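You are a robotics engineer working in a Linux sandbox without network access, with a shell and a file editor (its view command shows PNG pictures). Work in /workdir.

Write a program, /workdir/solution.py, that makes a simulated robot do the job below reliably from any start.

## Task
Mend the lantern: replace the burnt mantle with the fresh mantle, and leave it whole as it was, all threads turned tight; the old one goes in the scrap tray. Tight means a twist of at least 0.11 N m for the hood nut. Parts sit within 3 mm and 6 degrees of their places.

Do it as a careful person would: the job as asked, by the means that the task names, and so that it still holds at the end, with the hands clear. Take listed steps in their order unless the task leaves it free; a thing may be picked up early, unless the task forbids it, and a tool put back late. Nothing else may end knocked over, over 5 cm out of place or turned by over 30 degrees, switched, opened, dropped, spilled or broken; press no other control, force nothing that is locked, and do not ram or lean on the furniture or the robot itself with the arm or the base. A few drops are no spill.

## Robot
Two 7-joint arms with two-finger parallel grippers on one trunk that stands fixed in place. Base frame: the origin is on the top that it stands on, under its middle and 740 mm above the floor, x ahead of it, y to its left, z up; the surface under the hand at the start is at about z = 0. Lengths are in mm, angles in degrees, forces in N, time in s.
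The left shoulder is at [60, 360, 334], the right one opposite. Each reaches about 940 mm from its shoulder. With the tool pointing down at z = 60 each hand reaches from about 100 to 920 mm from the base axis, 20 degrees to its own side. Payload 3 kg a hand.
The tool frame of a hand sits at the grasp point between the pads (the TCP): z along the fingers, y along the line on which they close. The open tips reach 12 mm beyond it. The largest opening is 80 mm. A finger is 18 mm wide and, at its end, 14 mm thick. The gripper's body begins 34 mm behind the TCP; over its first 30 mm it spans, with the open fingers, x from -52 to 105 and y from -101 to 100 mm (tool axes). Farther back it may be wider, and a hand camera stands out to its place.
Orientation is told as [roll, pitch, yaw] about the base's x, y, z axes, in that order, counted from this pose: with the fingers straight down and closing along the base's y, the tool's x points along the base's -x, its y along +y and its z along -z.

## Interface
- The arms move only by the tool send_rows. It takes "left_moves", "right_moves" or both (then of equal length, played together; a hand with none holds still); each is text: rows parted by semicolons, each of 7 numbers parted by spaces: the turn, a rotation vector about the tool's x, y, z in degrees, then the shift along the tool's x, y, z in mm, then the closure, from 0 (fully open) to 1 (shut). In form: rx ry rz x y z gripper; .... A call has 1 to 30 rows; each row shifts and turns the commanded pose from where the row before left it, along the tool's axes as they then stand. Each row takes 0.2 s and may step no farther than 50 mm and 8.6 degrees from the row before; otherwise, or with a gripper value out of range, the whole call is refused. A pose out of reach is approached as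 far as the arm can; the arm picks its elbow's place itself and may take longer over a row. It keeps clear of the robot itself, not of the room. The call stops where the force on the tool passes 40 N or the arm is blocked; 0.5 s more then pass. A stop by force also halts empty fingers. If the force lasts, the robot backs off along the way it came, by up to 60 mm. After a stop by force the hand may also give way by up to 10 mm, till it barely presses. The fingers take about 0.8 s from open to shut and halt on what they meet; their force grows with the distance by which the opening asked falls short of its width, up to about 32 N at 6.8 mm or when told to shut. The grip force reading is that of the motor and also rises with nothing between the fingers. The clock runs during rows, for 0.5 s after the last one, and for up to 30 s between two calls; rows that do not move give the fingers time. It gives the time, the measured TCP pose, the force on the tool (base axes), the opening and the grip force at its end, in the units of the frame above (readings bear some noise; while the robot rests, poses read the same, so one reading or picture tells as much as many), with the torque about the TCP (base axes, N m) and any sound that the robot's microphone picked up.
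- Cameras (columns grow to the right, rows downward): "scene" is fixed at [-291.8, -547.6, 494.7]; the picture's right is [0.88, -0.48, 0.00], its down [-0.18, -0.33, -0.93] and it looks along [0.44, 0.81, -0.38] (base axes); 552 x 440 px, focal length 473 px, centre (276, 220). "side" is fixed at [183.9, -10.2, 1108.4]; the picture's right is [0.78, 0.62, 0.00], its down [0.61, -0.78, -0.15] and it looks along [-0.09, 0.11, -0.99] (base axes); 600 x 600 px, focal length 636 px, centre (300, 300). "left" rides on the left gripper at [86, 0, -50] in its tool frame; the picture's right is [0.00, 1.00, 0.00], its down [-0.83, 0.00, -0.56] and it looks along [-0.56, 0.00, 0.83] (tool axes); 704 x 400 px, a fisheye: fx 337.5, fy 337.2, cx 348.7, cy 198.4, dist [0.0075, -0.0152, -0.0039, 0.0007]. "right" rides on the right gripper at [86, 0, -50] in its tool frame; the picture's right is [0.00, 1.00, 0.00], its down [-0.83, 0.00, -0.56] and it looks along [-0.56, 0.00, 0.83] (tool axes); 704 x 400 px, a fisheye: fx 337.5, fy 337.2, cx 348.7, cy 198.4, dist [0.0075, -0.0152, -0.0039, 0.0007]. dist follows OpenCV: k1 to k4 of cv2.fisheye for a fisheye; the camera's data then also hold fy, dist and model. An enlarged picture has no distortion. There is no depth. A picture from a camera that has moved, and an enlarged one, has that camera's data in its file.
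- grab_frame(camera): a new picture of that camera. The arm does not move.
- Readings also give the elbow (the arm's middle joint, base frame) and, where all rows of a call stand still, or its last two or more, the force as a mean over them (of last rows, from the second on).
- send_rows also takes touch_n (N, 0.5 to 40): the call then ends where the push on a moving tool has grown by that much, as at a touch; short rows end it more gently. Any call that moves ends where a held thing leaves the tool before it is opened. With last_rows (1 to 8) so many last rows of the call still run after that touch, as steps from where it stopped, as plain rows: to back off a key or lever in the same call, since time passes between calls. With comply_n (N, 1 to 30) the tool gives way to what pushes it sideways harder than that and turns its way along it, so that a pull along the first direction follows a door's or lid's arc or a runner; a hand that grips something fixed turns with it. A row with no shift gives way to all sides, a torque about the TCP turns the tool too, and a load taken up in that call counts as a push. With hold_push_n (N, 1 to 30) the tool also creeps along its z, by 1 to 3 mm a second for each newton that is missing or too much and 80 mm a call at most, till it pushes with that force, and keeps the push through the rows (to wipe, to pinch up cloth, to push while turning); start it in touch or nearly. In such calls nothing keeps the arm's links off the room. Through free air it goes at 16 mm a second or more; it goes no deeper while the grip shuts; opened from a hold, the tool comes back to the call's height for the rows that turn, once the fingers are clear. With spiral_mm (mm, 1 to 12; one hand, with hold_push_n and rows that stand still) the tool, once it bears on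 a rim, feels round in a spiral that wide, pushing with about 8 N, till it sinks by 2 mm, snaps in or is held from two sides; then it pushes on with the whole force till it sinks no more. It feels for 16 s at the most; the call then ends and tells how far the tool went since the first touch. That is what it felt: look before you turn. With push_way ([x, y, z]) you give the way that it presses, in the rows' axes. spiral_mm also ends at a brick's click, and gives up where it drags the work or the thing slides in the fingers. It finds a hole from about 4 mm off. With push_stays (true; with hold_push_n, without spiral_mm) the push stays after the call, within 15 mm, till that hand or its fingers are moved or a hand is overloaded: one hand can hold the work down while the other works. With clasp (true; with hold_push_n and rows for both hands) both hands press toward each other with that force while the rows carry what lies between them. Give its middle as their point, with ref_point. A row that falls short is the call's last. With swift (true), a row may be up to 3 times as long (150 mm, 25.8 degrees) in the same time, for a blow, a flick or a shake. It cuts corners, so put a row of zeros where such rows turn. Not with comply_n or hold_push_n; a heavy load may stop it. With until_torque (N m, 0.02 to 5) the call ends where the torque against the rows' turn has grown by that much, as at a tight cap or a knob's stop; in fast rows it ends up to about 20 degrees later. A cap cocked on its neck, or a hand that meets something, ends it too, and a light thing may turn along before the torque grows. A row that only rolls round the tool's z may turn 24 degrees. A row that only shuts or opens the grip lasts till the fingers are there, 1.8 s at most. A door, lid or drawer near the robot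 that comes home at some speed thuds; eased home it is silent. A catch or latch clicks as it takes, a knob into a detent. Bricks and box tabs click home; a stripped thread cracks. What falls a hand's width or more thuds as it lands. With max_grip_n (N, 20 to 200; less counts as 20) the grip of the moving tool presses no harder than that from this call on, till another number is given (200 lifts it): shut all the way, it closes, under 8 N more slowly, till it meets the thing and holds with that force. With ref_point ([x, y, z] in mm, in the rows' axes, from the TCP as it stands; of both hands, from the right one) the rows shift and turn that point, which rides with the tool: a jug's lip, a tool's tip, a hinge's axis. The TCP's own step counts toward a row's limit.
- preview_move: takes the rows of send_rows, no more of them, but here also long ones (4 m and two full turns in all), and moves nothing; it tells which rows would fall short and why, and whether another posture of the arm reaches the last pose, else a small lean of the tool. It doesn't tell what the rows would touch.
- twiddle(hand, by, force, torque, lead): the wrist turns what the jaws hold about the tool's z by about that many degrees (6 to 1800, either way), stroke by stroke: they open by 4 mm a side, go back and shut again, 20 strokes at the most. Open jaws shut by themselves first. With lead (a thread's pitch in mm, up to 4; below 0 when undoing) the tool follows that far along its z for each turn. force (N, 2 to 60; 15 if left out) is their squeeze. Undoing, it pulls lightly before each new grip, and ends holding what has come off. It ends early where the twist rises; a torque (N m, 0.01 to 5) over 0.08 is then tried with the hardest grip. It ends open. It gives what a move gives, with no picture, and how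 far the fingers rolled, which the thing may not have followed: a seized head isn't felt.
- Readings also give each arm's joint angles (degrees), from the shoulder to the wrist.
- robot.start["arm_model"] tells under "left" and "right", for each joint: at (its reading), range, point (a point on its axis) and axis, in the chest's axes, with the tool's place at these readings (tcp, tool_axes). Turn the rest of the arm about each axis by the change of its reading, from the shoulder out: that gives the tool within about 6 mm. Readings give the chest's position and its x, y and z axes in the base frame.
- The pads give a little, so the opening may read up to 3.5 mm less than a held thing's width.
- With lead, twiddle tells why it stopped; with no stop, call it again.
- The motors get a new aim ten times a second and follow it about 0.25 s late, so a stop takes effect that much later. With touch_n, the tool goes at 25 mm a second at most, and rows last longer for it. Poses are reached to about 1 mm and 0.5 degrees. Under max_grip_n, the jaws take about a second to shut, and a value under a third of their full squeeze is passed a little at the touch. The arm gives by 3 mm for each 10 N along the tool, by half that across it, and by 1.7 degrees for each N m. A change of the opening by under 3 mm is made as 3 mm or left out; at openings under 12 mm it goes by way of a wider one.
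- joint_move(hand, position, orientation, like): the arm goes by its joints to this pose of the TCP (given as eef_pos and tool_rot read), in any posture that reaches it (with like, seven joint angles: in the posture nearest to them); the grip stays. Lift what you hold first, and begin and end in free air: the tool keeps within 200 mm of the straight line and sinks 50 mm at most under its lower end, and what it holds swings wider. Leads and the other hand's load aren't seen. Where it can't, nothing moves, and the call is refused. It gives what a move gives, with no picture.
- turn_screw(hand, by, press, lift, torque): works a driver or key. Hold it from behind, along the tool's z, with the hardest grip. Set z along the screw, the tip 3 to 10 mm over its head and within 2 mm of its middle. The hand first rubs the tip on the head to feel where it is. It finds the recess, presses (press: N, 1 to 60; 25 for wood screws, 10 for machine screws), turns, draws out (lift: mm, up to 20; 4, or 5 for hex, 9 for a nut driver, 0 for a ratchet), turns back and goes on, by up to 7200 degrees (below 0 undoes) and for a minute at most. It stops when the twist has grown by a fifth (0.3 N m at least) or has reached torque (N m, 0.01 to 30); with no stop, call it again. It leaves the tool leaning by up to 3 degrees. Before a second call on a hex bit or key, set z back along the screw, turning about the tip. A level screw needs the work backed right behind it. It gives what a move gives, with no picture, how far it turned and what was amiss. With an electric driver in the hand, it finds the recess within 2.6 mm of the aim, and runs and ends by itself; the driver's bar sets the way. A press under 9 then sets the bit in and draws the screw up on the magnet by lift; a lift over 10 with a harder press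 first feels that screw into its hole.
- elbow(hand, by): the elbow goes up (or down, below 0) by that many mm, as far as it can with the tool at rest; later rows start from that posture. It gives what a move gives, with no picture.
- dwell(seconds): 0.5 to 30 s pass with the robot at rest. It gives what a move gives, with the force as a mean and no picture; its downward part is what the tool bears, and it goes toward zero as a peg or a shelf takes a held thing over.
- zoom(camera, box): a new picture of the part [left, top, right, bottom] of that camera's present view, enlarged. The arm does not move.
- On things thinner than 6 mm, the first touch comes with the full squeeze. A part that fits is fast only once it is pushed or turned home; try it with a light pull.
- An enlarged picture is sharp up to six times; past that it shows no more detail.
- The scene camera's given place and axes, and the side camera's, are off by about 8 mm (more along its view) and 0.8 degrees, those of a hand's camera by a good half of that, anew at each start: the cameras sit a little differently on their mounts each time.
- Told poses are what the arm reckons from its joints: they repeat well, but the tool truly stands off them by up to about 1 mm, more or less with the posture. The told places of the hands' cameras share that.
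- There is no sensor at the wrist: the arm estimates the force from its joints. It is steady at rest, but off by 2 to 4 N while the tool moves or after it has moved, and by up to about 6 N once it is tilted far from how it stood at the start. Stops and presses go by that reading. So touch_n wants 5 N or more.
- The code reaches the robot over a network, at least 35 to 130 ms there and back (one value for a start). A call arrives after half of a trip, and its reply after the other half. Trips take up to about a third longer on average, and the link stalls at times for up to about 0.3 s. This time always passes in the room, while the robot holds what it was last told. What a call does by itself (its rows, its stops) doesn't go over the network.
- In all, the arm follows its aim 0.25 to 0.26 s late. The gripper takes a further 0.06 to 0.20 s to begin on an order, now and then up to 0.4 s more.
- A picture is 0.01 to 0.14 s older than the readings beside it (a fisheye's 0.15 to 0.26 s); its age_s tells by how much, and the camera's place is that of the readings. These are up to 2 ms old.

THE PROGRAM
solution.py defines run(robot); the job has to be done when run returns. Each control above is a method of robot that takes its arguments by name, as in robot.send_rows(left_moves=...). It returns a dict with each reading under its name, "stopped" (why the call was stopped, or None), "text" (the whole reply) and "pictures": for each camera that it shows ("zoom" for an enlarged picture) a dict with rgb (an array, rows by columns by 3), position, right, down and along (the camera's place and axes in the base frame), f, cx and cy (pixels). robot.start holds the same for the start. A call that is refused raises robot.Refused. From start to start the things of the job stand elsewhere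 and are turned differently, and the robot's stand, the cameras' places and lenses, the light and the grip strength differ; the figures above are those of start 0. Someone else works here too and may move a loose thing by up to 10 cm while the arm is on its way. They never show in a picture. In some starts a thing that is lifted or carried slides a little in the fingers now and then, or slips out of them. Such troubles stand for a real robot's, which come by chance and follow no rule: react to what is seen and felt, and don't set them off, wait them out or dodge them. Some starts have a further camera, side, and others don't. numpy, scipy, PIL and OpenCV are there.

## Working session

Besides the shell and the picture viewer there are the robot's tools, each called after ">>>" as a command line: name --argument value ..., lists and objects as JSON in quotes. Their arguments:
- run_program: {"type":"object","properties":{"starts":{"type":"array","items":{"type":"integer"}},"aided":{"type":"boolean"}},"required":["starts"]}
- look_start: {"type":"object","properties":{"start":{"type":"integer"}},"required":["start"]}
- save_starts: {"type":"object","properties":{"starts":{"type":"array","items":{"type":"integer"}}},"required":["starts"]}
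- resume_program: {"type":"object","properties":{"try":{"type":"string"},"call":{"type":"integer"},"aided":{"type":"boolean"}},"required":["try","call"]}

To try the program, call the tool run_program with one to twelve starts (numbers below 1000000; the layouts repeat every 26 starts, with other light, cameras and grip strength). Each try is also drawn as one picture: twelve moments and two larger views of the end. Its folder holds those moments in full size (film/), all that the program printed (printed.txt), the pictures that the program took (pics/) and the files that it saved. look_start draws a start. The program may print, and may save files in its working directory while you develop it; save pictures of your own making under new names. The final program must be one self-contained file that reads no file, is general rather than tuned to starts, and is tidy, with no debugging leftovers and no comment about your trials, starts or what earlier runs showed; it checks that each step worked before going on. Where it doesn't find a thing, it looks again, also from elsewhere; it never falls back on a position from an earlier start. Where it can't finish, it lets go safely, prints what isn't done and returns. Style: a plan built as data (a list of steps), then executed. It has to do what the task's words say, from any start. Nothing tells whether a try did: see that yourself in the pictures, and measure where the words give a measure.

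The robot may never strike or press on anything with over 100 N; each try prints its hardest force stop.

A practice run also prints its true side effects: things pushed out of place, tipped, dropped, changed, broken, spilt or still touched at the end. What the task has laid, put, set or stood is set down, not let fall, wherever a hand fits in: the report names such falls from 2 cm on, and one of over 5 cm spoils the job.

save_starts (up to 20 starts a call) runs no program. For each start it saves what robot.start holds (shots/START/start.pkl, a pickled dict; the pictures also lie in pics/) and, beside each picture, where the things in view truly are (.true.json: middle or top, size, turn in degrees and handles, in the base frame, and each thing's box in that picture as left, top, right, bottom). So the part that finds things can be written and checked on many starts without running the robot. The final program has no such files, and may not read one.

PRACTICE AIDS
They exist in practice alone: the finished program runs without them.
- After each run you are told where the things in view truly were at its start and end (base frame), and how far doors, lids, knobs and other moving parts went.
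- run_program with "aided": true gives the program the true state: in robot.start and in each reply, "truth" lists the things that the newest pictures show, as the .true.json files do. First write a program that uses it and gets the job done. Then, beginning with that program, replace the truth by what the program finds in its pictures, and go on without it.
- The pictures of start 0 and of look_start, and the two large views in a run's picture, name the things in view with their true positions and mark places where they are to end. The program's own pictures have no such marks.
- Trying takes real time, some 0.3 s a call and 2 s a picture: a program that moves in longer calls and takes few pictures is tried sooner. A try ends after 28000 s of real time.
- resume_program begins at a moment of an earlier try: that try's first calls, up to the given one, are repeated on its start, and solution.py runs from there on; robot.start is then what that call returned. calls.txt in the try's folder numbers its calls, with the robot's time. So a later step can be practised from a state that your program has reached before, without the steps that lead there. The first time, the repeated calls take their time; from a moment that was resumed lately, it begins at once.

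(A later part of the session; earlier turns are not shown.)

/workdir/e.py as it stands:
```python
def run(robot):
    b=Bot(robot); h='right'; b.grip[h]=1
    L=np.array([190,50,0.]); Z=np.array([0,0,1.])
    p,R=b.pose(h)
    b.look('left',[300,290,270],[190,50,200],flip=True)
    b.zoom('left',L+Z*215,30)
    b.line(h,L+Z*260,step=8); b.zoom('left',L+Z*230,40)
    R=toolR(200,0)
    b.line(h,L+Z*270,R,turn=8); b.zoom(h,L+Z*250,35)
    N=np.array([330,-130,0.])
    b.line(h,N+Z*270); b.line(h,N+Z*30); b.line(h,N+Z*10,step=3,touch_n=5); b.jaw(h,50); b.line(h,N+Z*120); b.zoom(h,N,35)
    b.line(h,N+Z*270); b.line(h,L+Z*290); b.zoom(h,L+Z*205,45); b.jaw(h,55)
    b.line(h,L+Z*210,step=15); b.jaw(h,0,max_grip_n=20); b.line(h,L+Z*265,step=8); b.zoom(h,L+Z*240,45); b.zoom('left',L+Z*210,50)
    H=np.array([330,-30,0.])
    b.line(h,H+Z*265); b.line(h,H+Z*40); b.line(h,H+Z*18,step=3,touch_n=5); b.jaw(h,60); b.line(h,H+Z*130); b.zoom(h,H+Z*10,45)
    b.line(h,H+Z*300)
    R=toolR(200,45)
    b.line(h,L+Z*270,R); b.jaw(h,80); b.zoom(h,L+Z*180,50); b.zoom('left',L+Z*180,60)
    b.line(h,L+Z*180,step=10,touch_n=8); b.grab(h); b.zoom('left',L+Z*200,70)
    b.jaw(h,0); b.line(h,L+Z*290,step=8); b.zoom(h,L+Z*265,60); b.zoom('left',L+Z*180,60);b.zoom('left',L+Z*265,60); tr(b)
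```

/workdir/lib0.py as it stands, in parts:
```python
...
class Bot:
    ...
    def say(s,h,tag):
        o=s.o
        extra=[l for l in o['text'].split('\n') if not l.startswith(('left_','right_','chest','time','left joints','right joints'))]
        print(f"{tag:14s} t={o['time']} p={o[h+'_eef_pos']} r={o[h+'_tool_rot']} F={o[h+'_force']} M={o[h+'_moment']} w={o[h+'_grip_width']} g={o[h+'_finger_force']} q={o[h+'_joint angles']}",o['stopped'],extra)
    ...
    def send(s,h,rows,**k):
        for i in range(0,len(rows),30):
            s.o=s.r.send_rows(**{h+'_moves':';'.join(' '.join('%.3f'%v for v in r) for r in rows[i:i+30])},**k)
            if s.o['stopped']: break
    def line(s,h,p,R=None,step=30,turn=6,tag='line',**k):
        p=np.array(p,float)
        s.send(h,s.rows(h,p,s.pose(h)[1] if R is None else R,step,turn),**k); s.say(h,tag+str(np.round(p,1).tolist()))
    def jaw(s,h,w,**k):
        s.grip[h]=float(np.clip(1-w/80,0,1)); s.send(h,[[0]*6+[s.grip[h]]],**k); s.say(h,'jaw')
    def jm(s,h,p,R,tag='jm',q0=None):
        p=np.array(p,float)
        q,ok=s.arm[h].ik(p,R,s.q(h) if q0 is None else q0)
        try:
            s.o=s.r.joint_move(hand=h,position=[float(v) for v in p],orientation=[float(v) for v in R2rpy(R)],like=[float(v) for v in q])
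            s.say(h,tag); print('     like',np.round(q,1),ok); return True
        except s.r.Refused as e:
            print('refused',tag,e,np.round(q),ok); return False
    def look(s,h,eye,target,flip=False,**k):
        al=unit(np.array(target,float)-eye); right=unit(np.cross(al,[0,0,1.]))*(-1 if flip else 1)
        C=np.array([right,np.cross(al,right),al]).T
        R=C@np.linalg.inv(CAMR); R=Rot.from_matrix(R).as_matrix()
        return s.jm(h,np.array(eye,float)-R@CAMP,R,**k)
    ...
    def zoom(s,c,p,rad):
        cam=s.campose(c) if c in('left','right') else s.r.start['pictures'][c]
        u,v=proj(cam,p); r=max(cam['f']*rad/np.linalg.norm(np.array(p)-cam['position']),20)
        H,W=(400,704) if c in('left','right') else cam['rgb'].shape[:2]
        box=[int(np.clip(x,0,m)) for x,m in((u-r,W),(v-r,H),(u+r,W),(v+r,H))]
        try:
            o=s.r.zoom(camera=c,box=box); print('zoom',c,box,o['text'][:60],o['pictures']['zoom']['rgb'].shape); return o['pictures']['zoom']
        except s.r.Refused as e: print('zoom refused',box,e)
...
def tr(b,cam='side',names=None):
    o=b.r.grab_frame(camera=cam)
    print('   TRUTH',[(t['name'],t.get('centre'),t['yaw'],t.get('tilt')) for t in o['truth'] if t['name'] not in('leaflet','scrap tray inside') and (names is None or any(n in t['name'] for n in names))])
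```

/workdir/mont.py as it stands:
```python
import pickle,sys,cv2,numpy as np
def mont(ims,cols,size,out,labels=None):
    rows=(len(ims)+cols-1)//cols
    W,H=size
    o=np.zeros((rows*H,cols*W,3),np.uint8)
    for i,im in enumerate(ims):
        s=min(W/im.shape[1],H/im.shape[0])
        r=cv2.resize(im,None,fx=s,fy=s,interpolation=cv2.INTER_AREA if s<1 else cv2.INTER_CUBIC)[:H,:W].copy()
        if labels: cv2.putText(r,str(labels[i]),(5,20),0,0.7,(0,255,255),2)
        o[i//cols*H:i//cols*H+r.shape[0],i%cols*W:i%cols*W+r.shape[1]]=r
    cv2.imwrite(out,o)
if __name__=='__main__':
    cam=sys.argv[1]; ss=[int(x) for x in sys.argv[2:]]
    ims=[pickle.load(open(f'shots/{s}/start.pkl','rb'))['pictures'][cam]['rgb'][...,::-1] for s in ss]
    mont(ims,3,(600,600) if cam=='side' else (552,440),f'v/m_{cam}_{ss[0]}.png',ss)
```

>>> resume_program --try "007_start1" --call 23 --aided true

```text
start 1: the program ran to its end; ended at 239 s after 46 calls; force stops 0; side effects: lan guard is still touched; picture: runs/008_start1/film.png
truly, at the start (base frame, mm): fresh mantle middle [223.0, 303.0, 19.0], turned 158.0 degrees; lantern globe middle [190.0, 50.0, 157.0], turned -90.0 degrees; globe guard middle [190.0, 50.0, 158.0], turned -90.0 degrees; lantern hood middle [190.0, 50.0, 198.0], turned -90.0 degrees; hood nut middle [190.0, 50.0, 216.0], turned -90.0 degrees; burnt mantle middle [190.0, 50.0, 159.0], turned -90.0 degrees; scrap tray inside top [241.0, -202.0, 4.0], turned -79.0 degrees; leaflet middle [556.0, 349.0, 133.0], turned -79.0 degrees
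truly, at the end (base frame, mm): fresh mantle middle [223.0, 303.0, 19.0], turned 158.0 degrees; lantern globe middle [183.0, 55.0, 162.0], turned -91.0 degrees; globe guard middle [180.0, 56.0, 167.0], turned -92.0 degrees; lantern hood middle [455.0, -175.0, 11.0], turned -84.0 degrees; hood nut middle [336.0, -68.0, 7.0], turned 167.0 degrees; burnt mantle middle [189.0, 51.0, 159.0], turned -80.0 degrees; scrap tray inside top [242.0, -206.0, 4.0], turned -82.0 degrees; lantern base middle [208.0, 50.0, 113.0], turned -90.0 degrees; mantle block middle [180.0, 250.0, 13.0], turned -90.0 degrees; scrap tray middle [242.0, -206.0, 15.0], turned -82.0 degrees; leaflet middle [556.0, 349.0, 133.0], turned -79.0 degrees
.4 g=0.1 q=[154.8, -98.4, -72.7, 142.0, -81.7, 109.5, -208.9] None ['right hand out of reach, approached as far as the arm can: row 1 (row 1: joint 2, 7 at its end (1 is at the shoulder); short by 5.0 mm and 5.0 degrees)']
jaw            t=232.1 p=[254.0, 9.3, 227.6] r=[-0.8, -2.2, -34.3] F=[0.6, -0.6, -0.5] M=[-0.02, 0.01, 0.0] w=80.0 g=0.1 q=[154.8, -98.4, -72.7, 142.0, -81.7, 109.5, -208.9] None []
zoom right [164, 0, 519, 203] 1.55 times; it has an f, cx and cy of its own (704, 704, 3)
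zoom left [276, 102, 421, 247] 4.65 times; it has an f, cx and cy of its own (704, 704, 3)
line[190.0, 50.0, 180.0] t=235.9 p=[205.6, 39.5, 191.5] r=[-0.9, -2.2, -34.4] F=[1.2, 1.0, -0.6] M=[-0.27, 0.25, 0.03] w=80.0 g=0.1 q=[159.1, -85.3, -80.5, 142.4, -79.7, 94.4, -203.5] stopped in row 8 (right hand): the force on the tool changed by as much as was asked; the commanded pose now lies on the row's line, as far along as the tool got ["stopped in row 8 (right hand): the force on the tool changed by as much as was asked; the commanded pose now lies on the row's line, as far along as the tool got"]
zoom left [262, 111, 435, 284] 3.89 times; it has an f, cx and cy of its own (704, 704, 3)
jaw            t=238.1 p=[206.3, 39.5, 193.1] r=[-0.9, -2.6, -34.8] F=[3.4, -1.0, 1.7] M=[-0.06, 0.07, 0.02] w=49.0 g=18.0 q=[159.3, -84.9, -80.3, 142.2, -79.4, 94.7, -203.1] None []
line[190.0, 50.0, 290.0] t=238.9 p=[203.4, 41.6, 206.7] r=[-0.8, -2.5, -34.5] F=[2.2, -1.0, 1.6] M=[-0.32, 0.17, 0.03] w=31.3 g=1.0 q=[159.1, -80.7, -78.9, 141.7, -75.8, 92.1, -203.8] stopped in row 3 (right hand): the held thing left the tool; the commanded pose is now the measured one ['stopped in row 3 (right hand): the held thing left the tool; the commanded pose is now the measured one']
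zoom right [64, 284, 616, 400] 0.78 times; it has an f, cx and cy of its own (704, 704, 3)
zoom left [276, 102, 421, 247] 4.65 times; it has an f, cx and cy of its own (704, 704, 3)
zoom left [271, 202, 425, 356] 4.14 times; it has an f, cx and cy of its own (704, 704, 3)
   TRUTH [('fresh mantle', [223.0, 303.0, 19.0], 158.0, 0), ('lantern globe', [183.0, 55.0, 162.0], -91.0, 16), ('globe guard', [181.0, 56.0, 167.0], -92.0, 20), ('lantern hood', [455.0, -175.0, 11.0], -84.0, 180), ('hood nut', [336.0, -68.0, 7.0], 167.0, 0), ('burnt mantle', [189.0, 51.0, 159.0], -78.0, 0), ('lantern base', [209.0, 50.0, 113.0], -90.0, 0), ('mantle block', [180.0, 250.0, 13.0], -90.0, 0), ('scrap tray', [242.0, -206.0, 15.0], -82.0, 0)]
```

```bash
cd /workdir; d=$(ls -d runs/* | tail -1); cut -c1-260 $d/printed.txt | sed 's/ q=\[[^]]*\]//'
```

```text
jm             t=197.6 p=[258.8, 200.6, 288.4] r=[0.0, -40.9, -114.7] F=[1.6, 1.0, -0.9] M=[0.03, -0.01, -0.06] w=80.0 g=0.0 None []
     like [  31.3  -55.9  -20.9  171.    25.7   66.5 -106.6] False
zoom left [311, 178, 386, 253] 7.78 times; it has an f, cx and cy of its own (704, 704, 3)
line[190.0, 50.0, 260.0] t=199.1 p=[190.3, 49.8, 260.3] r=[-0.6, 0.3, -100.0] F=[0.9, 0.1, -1.8] M=[-0.22, 0.21, 0.05] w=24.3 g=31.9 None []
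zoom left [298, 184, 399, 285] 6.77 times; it has an f, cx and cy of its own (704, 704, 3)
line[190.0, 50.0, 270.0] t=202.0 p=[189.7, 50.4, 265.0] r=[-0.2, 0.4, -27.1] F=[1.5, -0.6, -1.5] M=[0.09, 0.12, 0.16] w=24.3 g=32.9 None ['right hand out of reach, approached as far as the arm can: row 10 (r
zoom right [239, 199, 457, 400] 2.72 times; it has an f, cx and cy of its own (704, 704, 3)
line[330.0, -130.0, 270.0] t=203.1 p=[206.6, 27.6, 266.6] r=[-0.3, 0.3, -27.2] F=[2.4, 1.0, 0.1] M=[-0.25, 0.19, 0.04] w=24.3 g=32.6 None ['right hand out of reach, approached as far as the arm can: row 2 (r
line[330.0, -130.0, 30.0] t=203.8 p=[207.9, 22.4, 259.5] r=[-0.3, 0.3, -27.7] F=[-0.6, 1.3, -0.4] M=[-0.26, -0.1, 0.09] w=24.3 g=31.7 None ['right hand out of reach, approached as far as the arm can: row 1 (
line[330.0, -130.0, 10.0] t=210.1 p=[217.0, 1.5, 225.5] r=[-0.3, -1.0, -30.1] F=[1.3, -0.7, -1.8] M=[0.07, 0.19, 0.16] w=24.3 g=32.3 None ['right hand out of reach, approached as far as the arm can: row 5 (r
jaw            t=211.1 p=[217.0, 1.5, 225.4] r=[-0.3, -1.0, -30.1] F=[1.3, -0.7, -1.3] M=[0.07, 0.19, 0.16] w=50.2 g=0.1 None ['heard: thud']
line[330.0, -130.0, 120.0] t=211.9 p=[219.0, -1.5, 223.1] r=[-0.3, -1.0, -30.6] F=[-0.4, -1.1, -0.4] M=[-0.09, 0.07, -0.07] w=50.2 g=0.1 None ['right hand out of reach, approached as far as the arm can: row 
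zoom right [268, 207, 332, 271] 7.78 times; it has an f, cx and cy of its own (704, 704, 3)
line[330.0, -130.0, 270.0] t=212.7 p=[223.0, -8.2, 226.0] r=[-0.7, -1.3, -31.1] F=[0.9, -2.2, -0.3] M=[0.13, 0.31, 0.02] w=50.2 g=0.0 None ['right hand out of reach, approached as far as the arm can: row 1 (
line[190.0, 50.0, 290.0] t=214.1 p=[189.1, 50.0, 289.9] r=[-0.8, -1.4, -31.1] F=[-0.4, -2.1, 0.3] M=[-0.01, 0.14, 0.21] w=50.2 g=0.1 None []
zoom right [256, 90, 447, 280] 3.46 times; it has an f, cx and cy of its own (704, 704, 3)
jaw            t=215.2 p=[189.1, 49.8, 290.0] r=[-0.7, -1.3, -31.1] F=[-0.4, -1.6, 0.4] M=[-0.08, 0.07, 0.14] w=55.4 g=0.0 None []
line[190.0, 50.0, 210.0] t=217.0 p=[190.1, 50.4, 210.3] r=[-0.7, -1.3, -31.1] F=[-0.2, 0.9, 0.4] M=[-0.33, 0.06, 0.09] w=55.4 g=0.2 None []
jaw            t=218.8 p=[190.2, 50.3, 210.1] r=[-0.7, -1.3, -31.1] F=[-0.2, 0.8, 0.3] M=[-0.3, 0.03, 0.1] w=33.4 g=18.1 None []
line[190.0, 50.0, 265.0] t=220.8 p=[190.4, 49.9, 264.3] r=[-0.7, -1.3, -31.1] F=[0.5, -0.8, -1.1] M=[-0.17, 0.14, 0.16] w=33.4 g=18.2 None []
zoom right [214, 149, 483, 400] 2.15 times; it has an f, cx and cy of its own (704, 704, 3)
zoom left [286, 147, 411, 272] 5.48 times; it has an f, cx and cy of its own (704, 704, 3)
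line[330.0, -30.0, 265.0] t=222.1 p=[238.5, 22.3, 264.8] r=[-0.6, -1.4, -31.5] F=[0.6, 0.5, -1.1] M=[-0.19, 0.19, 0.06] w=33.4 g=18.3 None ['right hand out of reach, approached as far as the arm can: row 3 (
line[330.0, -30.0, 40.0] t=222.9 p=[240.6, 20.3, 256.9] r=[-0.6, -1.4, -32.0] F=[0.5, -0.6, -1.1] M=[-0.16, 0.17, 0.25] w=33.4 g=18.0 None ['right hand out of reach, approached as far as the arm can: row 1 (
line[330.0, -30.0, 18.0] t=227.6 p=[246.8, 15.0, 224.9] r=[-0.8, -2.2, -33.4] F=[1.7, 1.5, 1.3] M=[-0.23, 0.31, 0.09] w=33.4 g=18.2 None ['right hand out of reach, approached as far as the arm can: row 5 (ro
jaw            t=228.8 p=[246.8, 15.0, 224.9] r=[-0.8, -2.2, -33.4] F=[1.7, 1.3, 1.6] M=[-0.21, 0.31, 0.1] w=60.4 g=0.2 None []
line[330.0, -30.0, 130.0] t=229.6 p=[250.3, 12.2, 219.0] r=[-0.5, -2.6, -33.9] F=[0.6, -0.7, 1.4] M=[0.0, -0.02, 0.07] w=60.4 g=0.0 None ['right hand out of reach, approached as far as the arm can: row 1 (ro
zoom right [312, 137, 409, 235] 7.05 times; it has an f, cx and cy of its own (704, 704, 3)
line[330.0, -30.0, 300.0] t=230.4 p=[255.7, 8.2, 227.6] r=[-0.5, -2.5, -34.4] F=[0.4, -0.6, 0.3] M=[-0.12, 0.03, 0.13] w=60.4 g=0.1 None ['right hand out of reach, approached as far as the arm can: row 1 (ro
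line[190.0, 50.0, 270.0] t=231.2 p=[253.9, 9.3, 227.7] r=[-0.8, -2.2, -34.3] F=[0.5, -0.7, -0.5] M=[0.0, 0.01, 0.0] w=60.4 g=0.1 None ['right hand out of reach, approached as far as the arm can: row 1 (row 1
jaw            t=232.1 p=[254.0, 9.3, 227.6] r=[-0.8, -2.2, -34.3] F=[0.6, -0.6, -0.5] M=[-0.02, 0.01, 0.0] w=80.0 g=0.1 None []
zoom right [164, 0, 519, 203] 1.55 times; it has an f, cx and cy of its own (704, 704, 3)
zoom left [276, 102, 421, 247] 4.65 times; it has an f, cx and cy of its own (704, 704, 3)
line[190.0, 50.0, 180.0] t=235.9 p=[205.6, 39.5, 191.5] r=[-0.9, -2.2, -34.4] F=[1.2, 1.0, -0.6] M=[-0.27, 0.25, 0.03] w=80.0 g=0.1 stopped in row 8 (right hand): the force on the tool changed by as much as w
zoom left [262, 111, 435, 284] 3.89 times; it has an f, cx and cy of its own (704, 704, 3)
jaw            t=238.1 p=[206.3, 39.5, 193.1] r=[-0.9, -2.6, -34.8] F=[3.4, -1.0, 1.7] M=[-0.06, 0.07, 0.02] w=49.0 g=18.0 None []
line[190.0, 50.0, 290.0] t=238.9 p=[203.4, 41.6, 206.7] r=[-0.8, -2.5, -34.5] F=[2.2, -1.0, 1.6] M=[-0.32, 0.17, 0.03] w=31.3 g=1.0 stopped in row 3 (right hand): the held thing left the tool; the commanded p
zoom right [64, 284, 616, 400] 0.78 times; it has an f, cx and cy of its own (704, 704, 3)
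zoom left [276, 102, 421, 247] 4.65 times; it has an f, cx and cy of its own (704, 704, 3)
zoom left [271, 202, 425, 356] 4.14 times; it has an f, cx and cy of its own (704, 704, 3)
   TRUTH [('fresh mantle', [223.0, 303.0, 19.0], 158.0, 0), ('lantern globe', [183.0, 55.0, 162.0], -91.0, 16), ('globe guard', [181.0, 56.0, 167.0], -92.0, 20), ('lantern hood', [455.0, -175.0, 11.0], -84.0, 180), ('hood nut', [336.0, -68.0, 7.0], 167.0, 0), 
```

```bash
cd /workdir; python3 - <<'E'
s=open('lib0.py').read()
s=s.replace("            if s.o['stopped']: break\n","            if 'out of reach' in s.o['text']:\n                s.say(h,'SHORT'); raise RuntimeError('short')\n            if s.o['stopped']: break\n")
s=s.replace("""print('refused',tag,e,np.round(q),ok); return False""","""print('refused',tag,e,np.round(q),ok); raise""")
open('lib0.py','w').write(s)
s=open('e.py').read()
s=s.replace("b.line(h,L+Z*270,R,turn=8)","b.line(h,L+Z*300); b.jm(h,L+Z*300,R,q0=[42,-23,29,140,12,61,32]); b.line(h,L+Z*270)")
s=s.replace("b.look('left',[300,290,270],[190,50,200],flip=True)","b.look('left',[300,330,270],[190,50,200],flip=True)")
open('e.py','w').write(s)
E
cat lib0.py e.py > solution.py
cat > log.sh <<'E'
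#!/bin/bash
d=${1:-$(ls -d runs/* | tail -1)}; echo $d; cut -c1-${W:-330} $d/printed.txt | grep -v '^zoom\|^     like' | sed 's/ M=\[[^]]*\]//; s/None \[\]//' | sed "${Q:-s/ q=\[[^]]*\]//}"
E
chmod +x log.sh
```

```text
(no output)
```

>>> resume_program --try "007_start1" --call 23 --aided true

```text
start 1: the program ran to its end; ended at 265 s after 45 calls; force stops 1, the hardest at 40 N; side effects: lan guard is still touched; picture: runs/009_start1/film.png
truly, at the start (base frame, mm): fresh mantle middle [223.0, 303.0, 19.0], turned 158.0 degrees; lantern globe middle [190.0, 50.0, 157.0], turned -90.0 degrees; globe guard middle [190.0, 50.0, 158.0], turned -90.0 degrees; lantern hood middle [190.0, 50.0, 198.0], turned -90.0 degrees; hood nut middle [190.0, 50.0, 216.0], turned -90.0 degrees; burnt mantle middle [190.0, 50.0, 159.0], turned -90.0 degrees; scrap tray inside top [241.0, -202.0, 4.0], turned -79.0 degrees; leaflet middle [556.0, 349.0, 133.0], turned -79.0 degrees
truly, at the end (base frame, mm): fresh mantle middle [223.0, 303.0, 19.0], turned 158.0 degrees; lantern globe middle [190.0, 50.0, 157.0], turned -90.0 degrees; globe guard middle [189.0, 49.0, 268.0], turned -89.0 degrees; lantern hood middle [328.0, -30.0, 11.0], turned -88.0 degrees; hood nut middle [330.0, -127.0, 7.0], turned 80.0 degrees; burnt mantle middle [190.0, 50.0, 159.0], turned -90.0 degrees; scrap tray inside top [241.0, -202.0, 4.0], turned -79.0 degrees; lantern base middle [209.0, 50.0, 113.0], turned -90.0 degrees; mantle block middle [180.0, 250.0, 13.0], turned -90.0 degrees; leaflet middle [556.0, 349.0, 133.0], turned -79.0 degrees; scrap tray middle [241.0, -202.0, 15.0], turned -79.0 degrees
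 g=0.1 q=[17.5, 2.6, 32.6, 151.8, -3.1, 25.9, 32.9] None ['stops so far: 1, the hardest at 40 N']
zoom right [270, 75, 429, 233] 4.15 times; it has an f, cx and cy of its own (704, 704, 3)
line[330.0, -30.0, 300.0] t=251.9 p=[330.2, -29.6, 299.2] r=[0.1, -0.1, 20.0] F=[1.8, -1.8, -0.8] M=[-0.05, 0.2, -0.01] w=59.8 g=0.0 q=[20.9, -21.3, 28.8, 143.6, 12.2, 55.8, 21.1] None ['stops so far: 1, the hardest at 40 N']
line[190.0, 50.0, 270.0] t=254.1 p=[190.1, 50.7, 270.2] r=[-0.4, 45.1, 19.9] F=[1.8, 2.1, 0.8] M=[-0.31, 0.13, 0.35] w=59.8 g=0.1 q=[26.6, 6.1, 34.1, 123.0, 24.4, 88.5, 32.8] None ['stops so far: 1, the hardest at 40 N']
jaw            t=255.3 p=[190.1, 50.6, 269.9] r=[0.0, 45.0, 19.9] F=[0.2, 3.0, 1.0] M=[-0.27, 0.02, 0.33] w=79.8 g=0.0 q=[26.5, 5.9, 34.1, 123.4, 24.8, 88.2, 32.6] None ['stops so far: 1, the hardest at 40 N']
zoom right [257, 216, 437, 396] 3.30 times; it has an f, cx and cy of its own (704, 704, 3)
zoom left [283, 114, 412, 243] 5.28 times; it has an f, cx and cy of its own (704, 704, 3)
line[190.0, 50.0, 180.0] t=259.6 p=[190.8, 49.1, 180.3] r=[0.0, 45.0, 19.8] F=[0.7, 3.1, 1.6] M=[-0.3, 0.04, 0.52] w=79.8 g=0.0 q=[28.3, 15.6, 33.1, 127.1, 21.3, 75.8, 31.1] None ['stops so far: 1, the hardest at 40 N']
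zoom left [271, 123, 424, 275] 4.44 times; it has an f, cx and cy of its own (704, 704, 3)
jaw            t=261.3 p=[190.8, 49.1, 180.3] r=[0.0, 45.0, 19.8] F=[0.7, 2.9, 1.5] M=[-0.31, 0.05, 0.5] w=59.1 g=19.4 q=[28.3, 15.6, 33.1, 127.1, 21.3, 75.8, 31.2] None ['stops so far: 1, the hardest at 40 N']
line[190.0, 50.0, 290.0] t=264.7 p=[189.5, 49.6, 290.6] r=[0.0, 45.0, 19.8] F=[1.4, 1.2, 0.3] M=[-0.15, 0.13, 0.19] w=59.2 g=19.5 q=[26.3, 3.8, 33.9, 122.3, 25.6, 91.1, 32.9] None ['stops so far: 1, the hardest at 40 N']
zoom right [186, 169, 511, 400] 1.72 times; it has an f, cx and cy of its own (704, 704, 3)
zoom left [283, 114, 412, 243] 5.28 times; it has an f, cx and cy of its own (704, 704, 3)
zoom left [280, 203, 415, 338] 4.83 times; it has an f, cx and cy of its own (704, 704, 3)
   TRUTH [('fresh mantle', [223.0, 303.0, 19.0], 158.0, 0), ('lantern globe', [190.0, 50.0, 157.0], -90.0, 0), ('globe guard', [189.0, 49.0, 268.0], -89.0, 0), ('lantern hood', [328.0, -30.0, 11.0], -88.0, 0), ('hood nut', [330.0, -127.0, 7.0], 80.0, 0), ('burnt mantle', [190.0, 50.0, 159.0], -90.0, 0), ('lantern base', [209.0, 50.0, 113.0], -90.0, 0), ('mantle block', [180.0, 250.0, 13.0], -90.0, 0), ('scrap tray', [241.0, -202.0, 15.0], -79.0, 0)]
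```

```bash
cd /workdir; Q=s/xx// ./log.sh
```

```text
runs/009_start1
jm             t=197.7 p=[264.5, 239.8, 291.0] r=[0.1, -42.4, -111.5] F=[1.1, 0.9, -0.6] w=80.0 g=0.0 q=[22.1, -57.3, -23.1, 173.5, 23.5, 71.9, -110.3] 
line[190.0, 50.0, 260.0] t=199.3 p=[190.0, 50.1, 260.3] r=[-0.6, 0.3, -100.0] F=[0.3, 0.1, -1.3] w=24.3 g=31.9 q=[61.5, -14.9, 10.7, 146.3, 4.5, 48.2, -191.2] 
line[190.0, 50.0, 300.0] t=200.4 p=[190.4, 49.5, 299.7] r=[-0.6, 0.3, -100.0] F=[0.2, -1.3, -1.4] w=24.3 g=32.2 q=[61.6, -18.6, 10.2, 143.3, 4.7, 54.9, -191.4] 
jm             t=206.6 p=[189.8, 49.8, 300.2] r=[-0.1, -0.2, 20.3] F=[-1.0, 1.5, 0.7] w=24.3 g=32.4 q=[34.9, -22.4, 36.1, 142.7, 15.4, 56.7, 40.0] 
line[190.0, 50.0, 270.0] t=207.6 p=[189.8, 50.2, 269.7] r=[-0.1, -0.2, 19.8] F=[0.5, -1.3, 1.5] w=24.3 g=32.6 q=[34.3, -19.4, 37.8, 145.2, 14.9, 51.4, 41.3] 
line[330.0, -130.0, 270.0] t=209.9 p=[331.2, -129.5, 270.0] r=[0.1, -0.1, 19.9] F=[0.7, 0.3, -0.3] w=24.4 g=0.1 q=[25.1, -30.8, 15.7, 157.8, 10.1, 52.3, 12.5] 
line[330.0, -130.0, 30.0] t=210.4 p=[331.3, -129.4, 263.6] r=[0.1, -0.1, 19.9] F=[0.9, -0.8, 0.2] w=0.0 g=23.8 q=[25.1, -30.1, 15.9, 158.3, 10.2, 51.2, 12.6] stopped in row 1 (right hand): the held thing left the tool; the commanded pose is now the measured one ['heard: thud', 'stopped in row 1 (right hand)
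line[330.0, -130.0, 10.0] t=228.4 p=[331.9, -128.8, 26.7] r=[0.1, -0.1, 19.9] F=[0.9, 0.3, 1.2] w=0.0 g=24.0 q=[31.1, 16.8, 4.0, 160.2, -21.2, 3.1, 36.2] stopped in row 21 (right hand): the force on the tool passed its limit at 40 N (the readings are from after the stop); the commanded pose is now the measu
jaw            t=229.5 p=[331.8, -128.8, 26.5] r=[0.1, -0.1, 19.9] F=[1.1, 0.6, 0.9] w=50.1 g=0.0 q=[31.1, 16.8, 4.0, 160.2, -21.2, 3.1, 36.2] None ['stops so far: 1, the hardest at 40 N']
line[330.0, -130.0, 120.0] t=230.9 p=[329.9, -130.6, 120.5] r=[0.1, -0.1, 19.9] F=[1.7, -0.7, -0.3] w=50.1 g=0.0 q=[19.1, -5.9, 22.9, 164.5, 6.7, 20.9, 15.8] None ['stops so far: 1, the hardest at 40 N']
line[330.0, -130.0, 270.0] t=232.6 p=[329.5, -129.5, 270.4] r=[0.1, -0.1, 19.9] F=[0.8, -1.1, -1.2] w=50.1 g=0.1 q=[22.9, -31.5, 18.1, 157.9, 11.8, 52.8, 11.4] None ['stops so far: 1, the hardest at 40 N']
line[190.0, 50.0, 290.0] t=234.7 p=[189.2, 49.9, 289.3] r=[-0.1, -0.1, 19.9] F=[1.5, 1.1, -0.3] w=50.1 g=0.0 q=[32.0, -22.3, 39.4, 143.6, 16.9, 55.2, 39.5] None ['stops so far: 1, the hardest at 40 N']
jaw            t=235.8 p=[189.8, 49.8, 289.1] r=[0.0, 0.0, 19.9] F=[2.2, 0.7, -0.2] w=55.0 g=0.1 q=[32.0, -22.3, 39.3, 143.6, 17.0, 55.1, 39.3] None ['stops so far: 1, the hardest at 40 N']
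line[190.0, 50.0, 210.0] t=237.6 p=[190.3, 50.1, 209.8] r=[0.0, 0.0, 19.9] F=[-1.2, 1.9, 0.0] w=55.0 g=0.1 q=[29.3, -12.1, 44.1, 148.7, 12.9, 40.7, 43.0] None ['stops so far: 1, the hardest at 40 N']
jaw            t=239.1 p=[190.3, 50.2, 209.9] r=[0.0, 0.0, 19.9] F=[-1.1, 2.0, 0.2] w=32.9 g=17.4 q=[29.3, -12.1, 44.1, 148.8, 12.9, 40.7, 43.0] None ['stops so far: 1, the hardest at 40 N']
line[190.0, 50.0, 265.0] t=241.1 p=[189.8, 49.5, 265.1] r=[0.0, 0.0, 19.9] F=[-0.1, 1.2, -1.4] w=33.1 g=18.5 q=[31.6, -19.8, 40.5, 145.5, 16.4, 51.0, 39.9] None ['stops so far: 1, the hardest at 40 N']
line[330.0, -30.0, 265.0] t=243.0 p=[330.5, -29.7, 265.3] r=[0.0, 0.0, 20.0] F=[1.8, -0.5, -1.7] w=33.0 g=19.0 q=[22.8, -17.6, 27.8, 146.3, 10.7, 49.9, 22.6] None ['stops so far: 1, the hardest at 40 N']
line[330.0, -30.0, 40.0] t=245.3 p=[330.1, -29.5, 39.2] r=[0.0, -0.1, 19.9] F=[0.8, 0.1, -0.8] w=32.9 g=18.7 q=[28.1, 20.5, 17.2, 148.3, -26.8, 13.3, 50.5] None ['stops so far: 1, the hardest at 40 N']
line[330.0, -30.0, 18.0] t=247.6 p=[329.6, -29.7, 22.0] r=[0.0, -0.1, 19.9] F=[-0.5, -1.0, 0.1] w=32.9 g=17.9 q=[31.0, 23.6, 13.8, 147.2, -29.4, 11.1, 52.7] stopped in row 8 (right hand): the force on the tool changed by as much as was asked; the commanded pose now lies on the row's line, as far along as th
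jaw            t=248.7 p=[329.6, -29.7, 21.9] r=[0.0, -0.1, 19.9] F=[-0.3, -1.1, -0.2] w=59.8 g=0.2 q=[31.0, 23.6, 13.8, 147.2, -29.4, 11.1, 52.7] None ['stops so far: 1, the hardest at 40 N']
line[330.0, -30.0, 130.0] t=250.1 p=[329.6, -31.2, 131.0] r=[0.1, -0.1, 19.9] F=[0.8, -1.3, 0.5] w=59.8 g=0.1 q=[17.5, 2.6, 32.6, 151.8, -3.1, 25.9, 32.9] None ['stops so far: 1, the hardest at 40 N']
line[330.0, -30.0, 300.0] t=251.9 p=[330.2, -29.6, 299.2] r=[0.1, -0.1, 20.0] F=[1.8, -1.8, -0.8] w=59.8 g=0.0 q=[20.9, -21.3, 28.8, 143.6, 12.2, 55.8, 21.1] None ['stops so far: 1, the hardest at 40 N']
line[190.0, 50.0, 270.0] t=254.1 p=[190.1, 50.7, 270.2] r=[-0.4, 45.1, 19.9] F=[1.8, 2.1, 0.8] w=59.8 g=0.1 q=[26.6, 6.1, 34.1, 123.0, 24.4, 88.5, 32.8] None ['stops so far: 1, the hardest at 40 N']
jaw            t=255.3 p=[190.1, 50.6, 269.9] r=[0.0, 45.0, 19.9] F=[0.2, 3.0, 1.0] w=79.8 g=0.0 q=[26.5, 5.9, 34.1, 123.4, 24.8, 88.2, 32.6] None ['stops so far: 1, the hardest at 40 N']
line[190.0, 50.0, 180.0] t=259.6 p=[190.8, 49.1, 180.3] r=[0.0, 45.0, 19.8] F=[0.7, 3.1, 1.6] w=79.8 g=0.0 q=[28.3, 15.6, 33.1, 127.1, 21.3, 75.8, 31.1] None ['stops so far: 1, the hardest at 40 N']
jaw            t=261.3 p=[190.8, 49.1, 180.3] r=[0.0, 45.0, 19.8] F=[0.7, 2.9, 1.5] w=59.1 g=19.4 q=[28.3, 15.6, 33.1, 127.1, 21.3, 75.8, 31.2] None ['stops so far: 1, the hardest at 40 N']
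line[190.0, 50.0, 290.0] t=264.7 p=[189.5, 49.6, 290.6] r=[0.0, 45.0, 19.8] F=[1.4, 1.2, 0.3] w=59.2 g=19.5 q=[26.3, 3.8, 33.9, 122.3, 25.6, 91.1, 32.9] None ['stops so far: 1, the hardest at 40 N']
   TRUTH [('fresh mantle', [223.0, 303.0, 19.0], 158.0, 0), ('lantern globe', [190.0, 50.0, 157.0], -90.0, 0), ('globe guard', [189.0, 49.0, 268.0], -89.0, 0), ('lantern hood', [328.0, -30.0, 11.0], -88.0, 0), ('hood nut', [330.0, -127.0, 7.0], 80.0, 0), ('burnt mantle', [190.0, 50.0, 159.0], -90.0, 0), ('lantern base', [209.0, 
```

```bash
cd /workdir; cat > show.py <<'E'
import cv2,glob,sys,json,os
from mont import mont
d=sys.argv[1] if sys.argv[1]!='-' else sorted(glob.glob('runs/*'),key=lambda s:int(s.split('/')[1].split('_')[0]))[-1]
fs=[f for f in sorted(glob.glob(d+'/pics/*.png')) if not os.path.basename(f).startswith('000')]
a,b=(int(x) for x in sys.argv[2:4]); sz=int(sys.argv[4]) if len(sys.argv)>4 else 500
print(len(fs)); fs=fs[a:b]
ims=[]
for f in fs:
    im=cv2.imread(f); c=json.load(open(f[:-3]+'json'))
    ims.append(im[::-1,::-1] if c['down'][2]>0.3 else im)
mont(ims,int(sys.argv[5]) if len(sys.argv)>5 else 3,(sz,sz),'v/a.png',[os.path.basename(f)[:-4] for f in fs])
E
python3 show.py - 0 15 460 4
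```

```text
16
```

View /workdir/v/a.png

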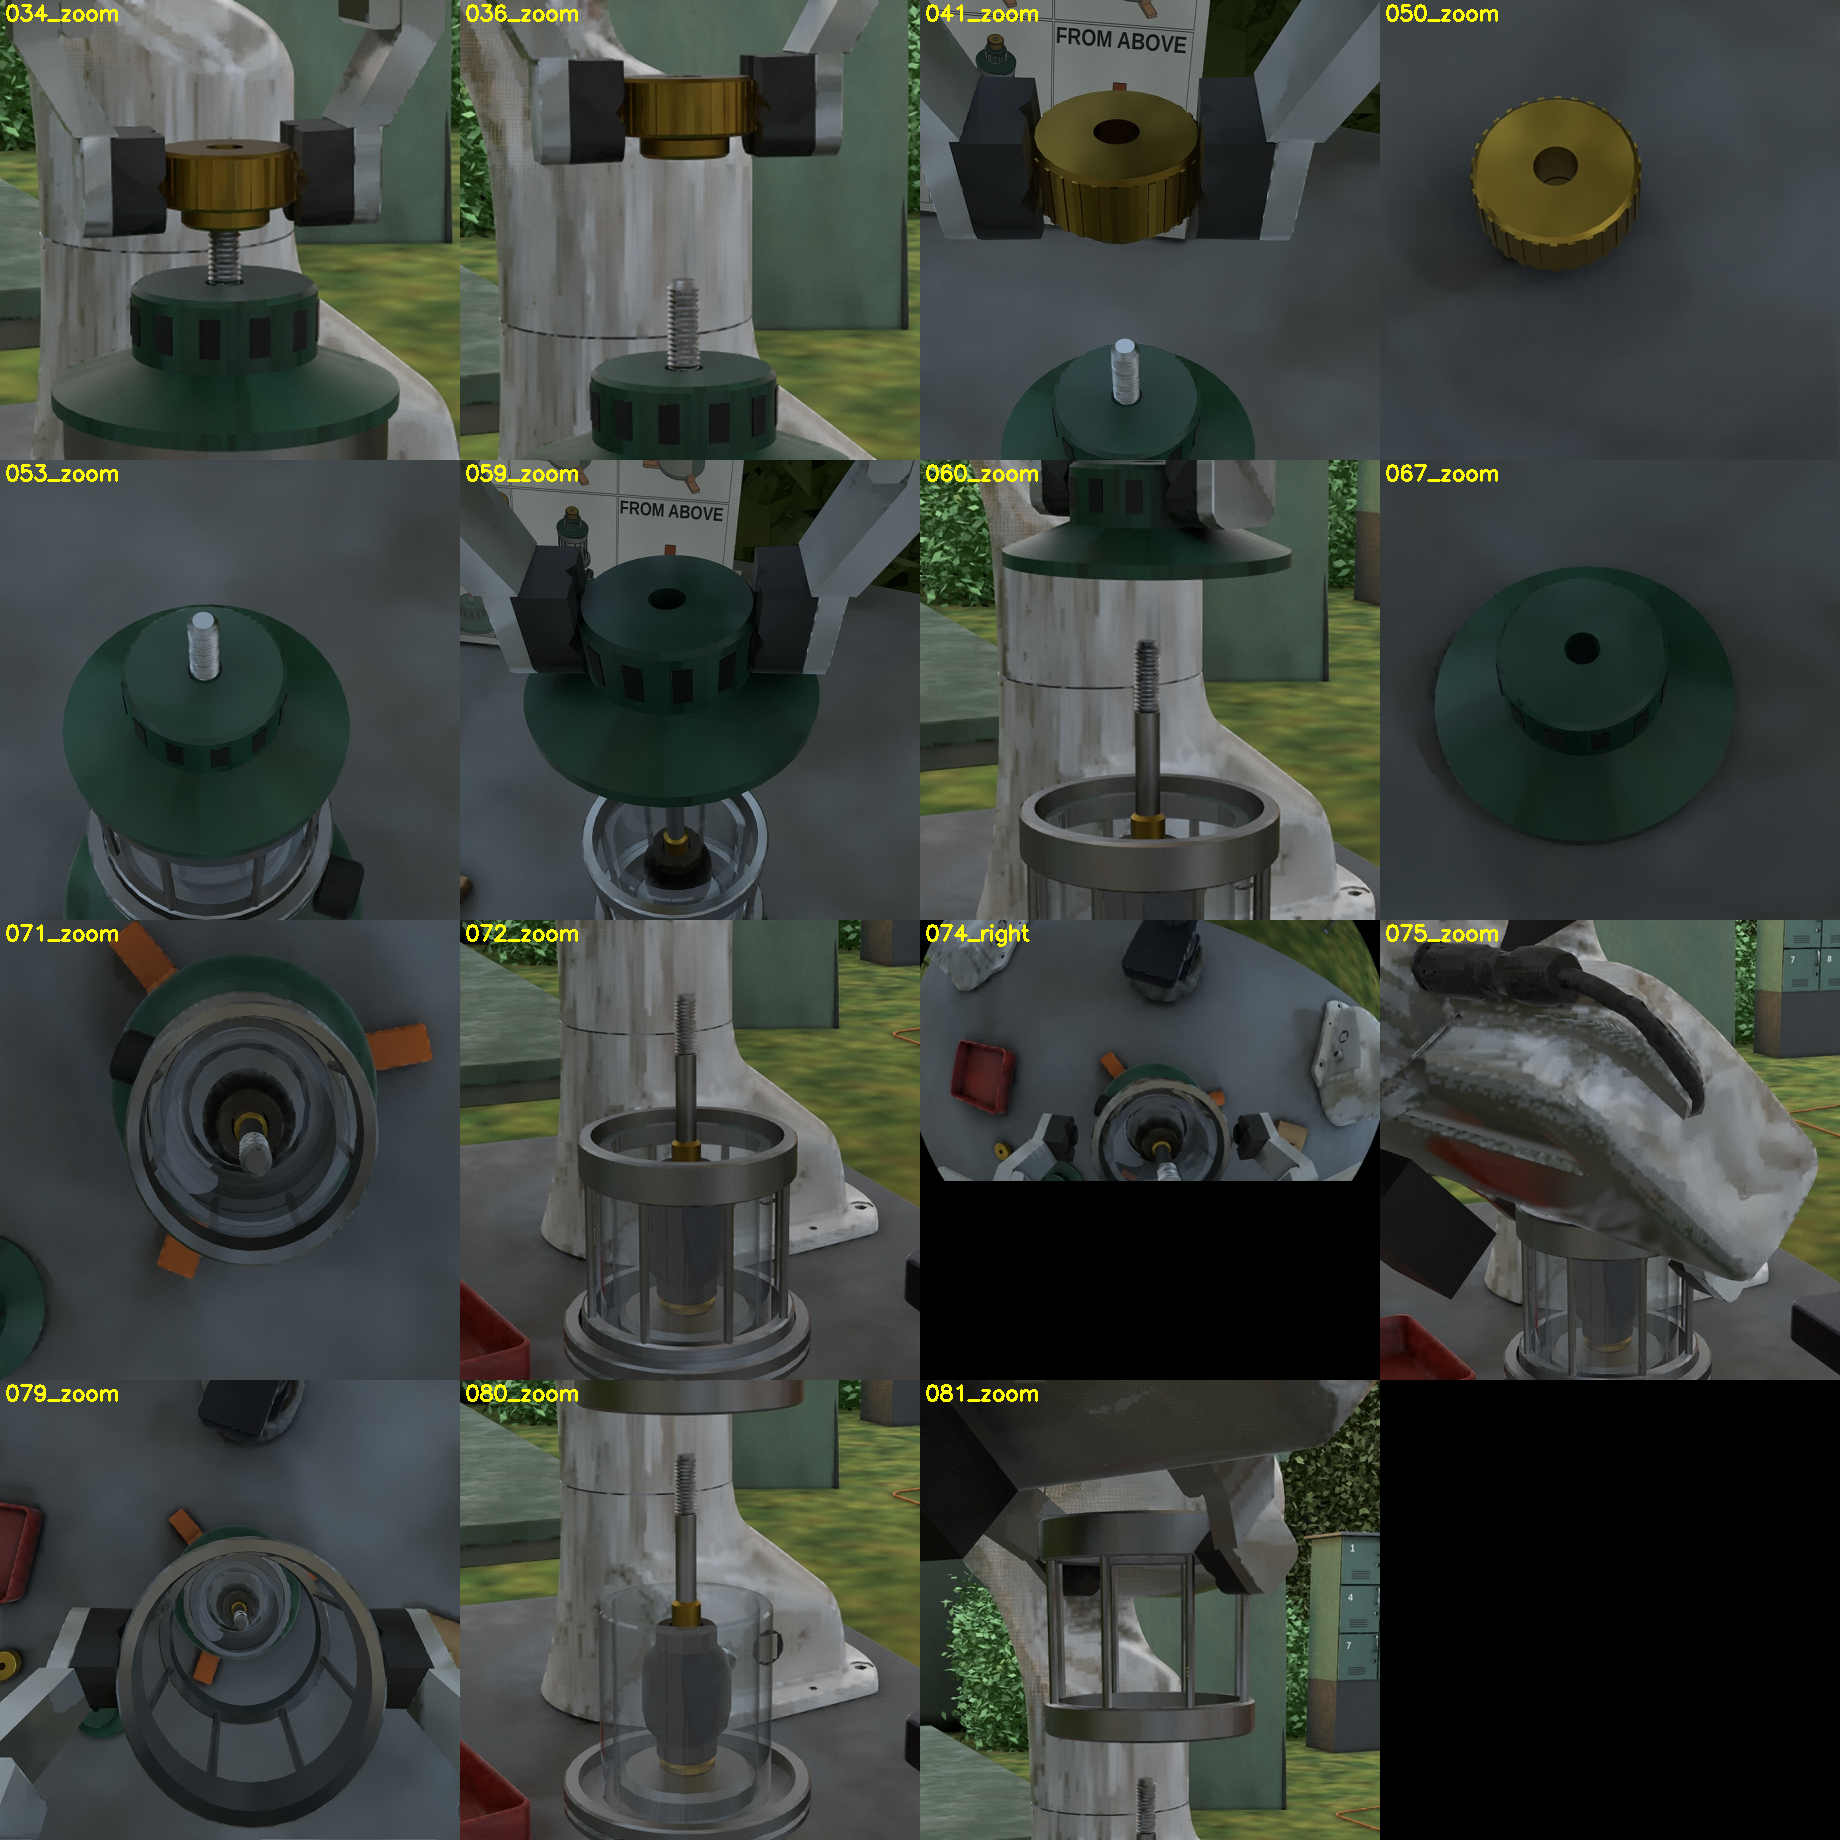

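```bash
cd /workdir; cat > e.py <<'E'
def run(robot):
    b=Bot(robot); h='right'; b.grip[h]=1
    L=np.array([190,50,0.]); Z=np.array([0,0,1.])
    G=np.array([430,-100,0.]); O=np.array([430,30,0.])
    b.line(h,G+Z*290); b.line(h,G+Z*60); b.line(h,G+Z*47,step=1.5,touch_n=5); b.jaw(h,80); b.line(h,G+Z*130); b.zoom(h,G+Z*40,55)
    b.line(h,G+Z*290); b.line(h,L+Z*270); b.zoom(h,L+Z*170,50); b.jaw(h,70)
    b.line(h,L+Z*176,step=15); b.jaw(h,0,max_grip_n=20); b.line(h,L+Z*290,step=8); b.zoom(h,L+Z*265,50); b.zoom('left',L+Z*160,60);b.zoom('left',L+Z*265,45)
    b.line(h,O+Z*290); b.line(h,O+Z*60); b.line(h,O+Z*43,step=1.5,touch_n=5); b.jaw(h,75); b.line(h,O+Z*130); b.zoom(h,O+Z*40,50)
    b.line(h,O+Z*290); b.line(h,L+Z*270); b.zoom(h,L+Z*170,50); b.jaw(h,50)
    b.line(h,L+Z*163,step=15); b.jaw(h,0,max_grip_n=20); b.line(h,L+Z*265,step=8); b.zoom(h,L+Z*262,30); b.zoom('left',L+Z*170,65);b.zoom('left',L+Z*260,30); tr(b)
    b.look('left',[300,290,170],[190,50,150],flip=True); b.zoom('left',L+Z*140,45); b.zoom('left',L+Z*205,30); b.zoom('left',[223,303,19],30)
E
cat lib0.py e.py > solution.py; tail -1 runs/009_start1/calls.txt
```

```text
68 265.0 s grab_frame
```

>>> resume_program --try "009_start1" --call 68 --aided true

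```text
start 1: the program ran to its end; ended at 303 s after 37 calls; force stops 0; side effects: lan burnt is still touched; picture: runs/010_start1/film.png
truly, at the start (base frame, mm): fresh mantle middle [223.0, 303.0, 19.0], turned 158.0 degrees; lantern globe middle [190.0, 50.0, 157.0], turned -90.0 degrees; globe guard middle [190.0, 50.0, 158.0], turned -90.0 degrees; lantern hood middle [190.0, 50.0, 198.0], turned -90.0 degrees; hood nut middle [190.0, 50.0, 216.0], turned -90.0 degrees; burnt mantle middle [190.0, 50.0, 159.0], turned -90.0 degrees; scrap tray inside top [241.0, -202.0, 4.0], turned -79.0 degrees; leaflet middle [556.0, 349.0, 133.0], turned -79.0 degrees
truly, at the end (base frame, mm): fresh mantle middle [223.0, 303.0, 19.0], turned 158.0 degrees; lantern globe middle [429.0, 29.0, 28.0], turned -90.0 degrees; globe guard middle [433.0, -99.0, 29.0], turned -89.0 degrees; lantern hood middle [328.0, -32.0, 11.0], turned -88.0 degrees; hood nut middle [329.0, -132.0, 7.0], turned 80.0 degrees; burnt mantle middle [190.0, 50.0, 260.0], turned -90.0 degrees; scrap tray inside top [241.0, -202.0, 4.0], turned -79.0 degrees; lantern base middle [209.0, 50.0, 113.0], turned -90.0 degrees; mantle block middle [180.0, 250.0, 13.0], turned -90.0 degrees; leaflet middle [556.0, 349.0, 133.0], turned -79.0 degrees; scrap tray middle [241.0, -202.0, 15.0], turned -79.0 degrees

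zoom right [260, 218, 438, 397] 3.32 times; it has an f, cx and cy of its own (704, 704, 3)
line[430.0, 30.0, 290.0] t=289.6 p=[429.6, 29.6, 289.4] r=[-0.1, 45.2, 20.0] F=[0.3, 2.5, -0.9] M=[-0.39, 0.33, 0.47] w=75.5 g=0.0 q=[19.8, 30.4, 26.1, 86.1, 6.5, 107.2, 27.1] None []
line[190.0, 50.0, 270.0] t=292.0 p=[189.7, 51.3, 269.4] r=[-0.1, 45.2, 20.0] F=[1.3, 1.6, 1.0] M=[-0.02, 0.19, 0.31] w=75.5 g=0.1 q=[25.5, 6.3, 35.2, 123.1, 24.5, 88.3, 32.7] None []
zoom right [261, 219, 432, 390] 3.51 times; it has an f, cx and cy of its own (704, 704, 3)
jaw            t=293.5 p=[190.1, 51.2, 269.3] r=[-0.1, 45.2, 20.0] F=[1.1, 1.5, 0.8] M=[-0.02, 0.18, 0.31] w=49.6 g=0.1 q=[25.5, 6.4, 35.2, 123.0, 24.5, 88.4, 32.7] None []
line[190.0, 50.0, 163.0] t=295.6 p=[189.8, 50.0, 163.6] r=[-0.1, 45.3, 20.0] F=[0.0, 0.1, 2.4] M=[-0.18, -0.17, 0.11] w=49.6 g=0.0 q=[27.8, 18.3, 33.8, 127.0, 20.0, 73.8, 31.4] None []
jaw            t=297.6 p=[189.8, 49.9, 163.4] r=[-0.1, 45.2, 20.0] F=[0.1, 0.3, 2.4] M=[-0.2, -0.16, 0.13] w=23.8 g=19.5 q=[27.8, 18.3, 33.8, 127.1, 20.0, 73.7, 31.4] None []
line[190.0, 50.0, 265.0] t=300.8 p=[189.9, 50.5, 264.9] r=[-0.1, 45.2, 20.0] F=[-0.8, 1.0, 1.4] M=[-0.24, 0.07, 0.14] w=23.8 g=19.7 q=[25.7, 6.7, 35.1, 123.5, 24.3, 87.7, 32.5] None []
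zoom right [247, 247, 445, 400] 3.01 times; it has an f, cx and cy of its own (704, 704, 3)
zoom left [278, 99, 417, 237] 4.85 times; it has an f, cx and cy of its own (704, 704, 3)
zoom left [314, 231, 381, 299] 7.78 times; it has an f, cx and cy of its own (704, 704, 3)
   TRUTH [('fresh mantle', [223.0, 303.0, 19.0], 158.0, 0), ('lantern globe', [429.0, 29.0, 28.0], -90.0, 0), ('globe guard', [433.0, -99.0, 29.0], -89.0, 0), ('lantern hood', [328.0, -32.0, 11.0], -88.0, 0), ('hood nut', [329.0, -132.0, 7.0], 80.0, 0), ('burnt mantle', [190.0, 50.0, 260.0], -90.0, 0), ('lantern base', [209.0, 50.0, 113.0], -90.0, 0), ('mantle block', [180.0, 250.0, 13.0], -90.0, 0), ('scrap tray', [241.0, -202.0, 15.0], -79.0, 0)]
jm             t=302.9 p=[261.2, 205.4, 205.6] r=[0.2, -51.2, -115.0] F=[1.8, -0.1, -0.5] M=[-0.22, -0.07, 0.02] w=80.0 g=0.1 q=[-4.4, -31.7, 12.3, 173.7, 56.8, 73.8, -145.5] None []
     like [  22.   -33.5  -16.9  171.    45.6   63.  -136.7] False
zoom left [292, 129, 406, 243] 6.03 times; it has an f, cx and cy of its own (704, 704, 3)
zoom left [311, 231, 387, 307] 7.78 times; it has an f, cx and cy of its own (704, 704, 3)
zoom refused [89, 0, 208, 0] the box must be [left, top, right, bottom]
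```

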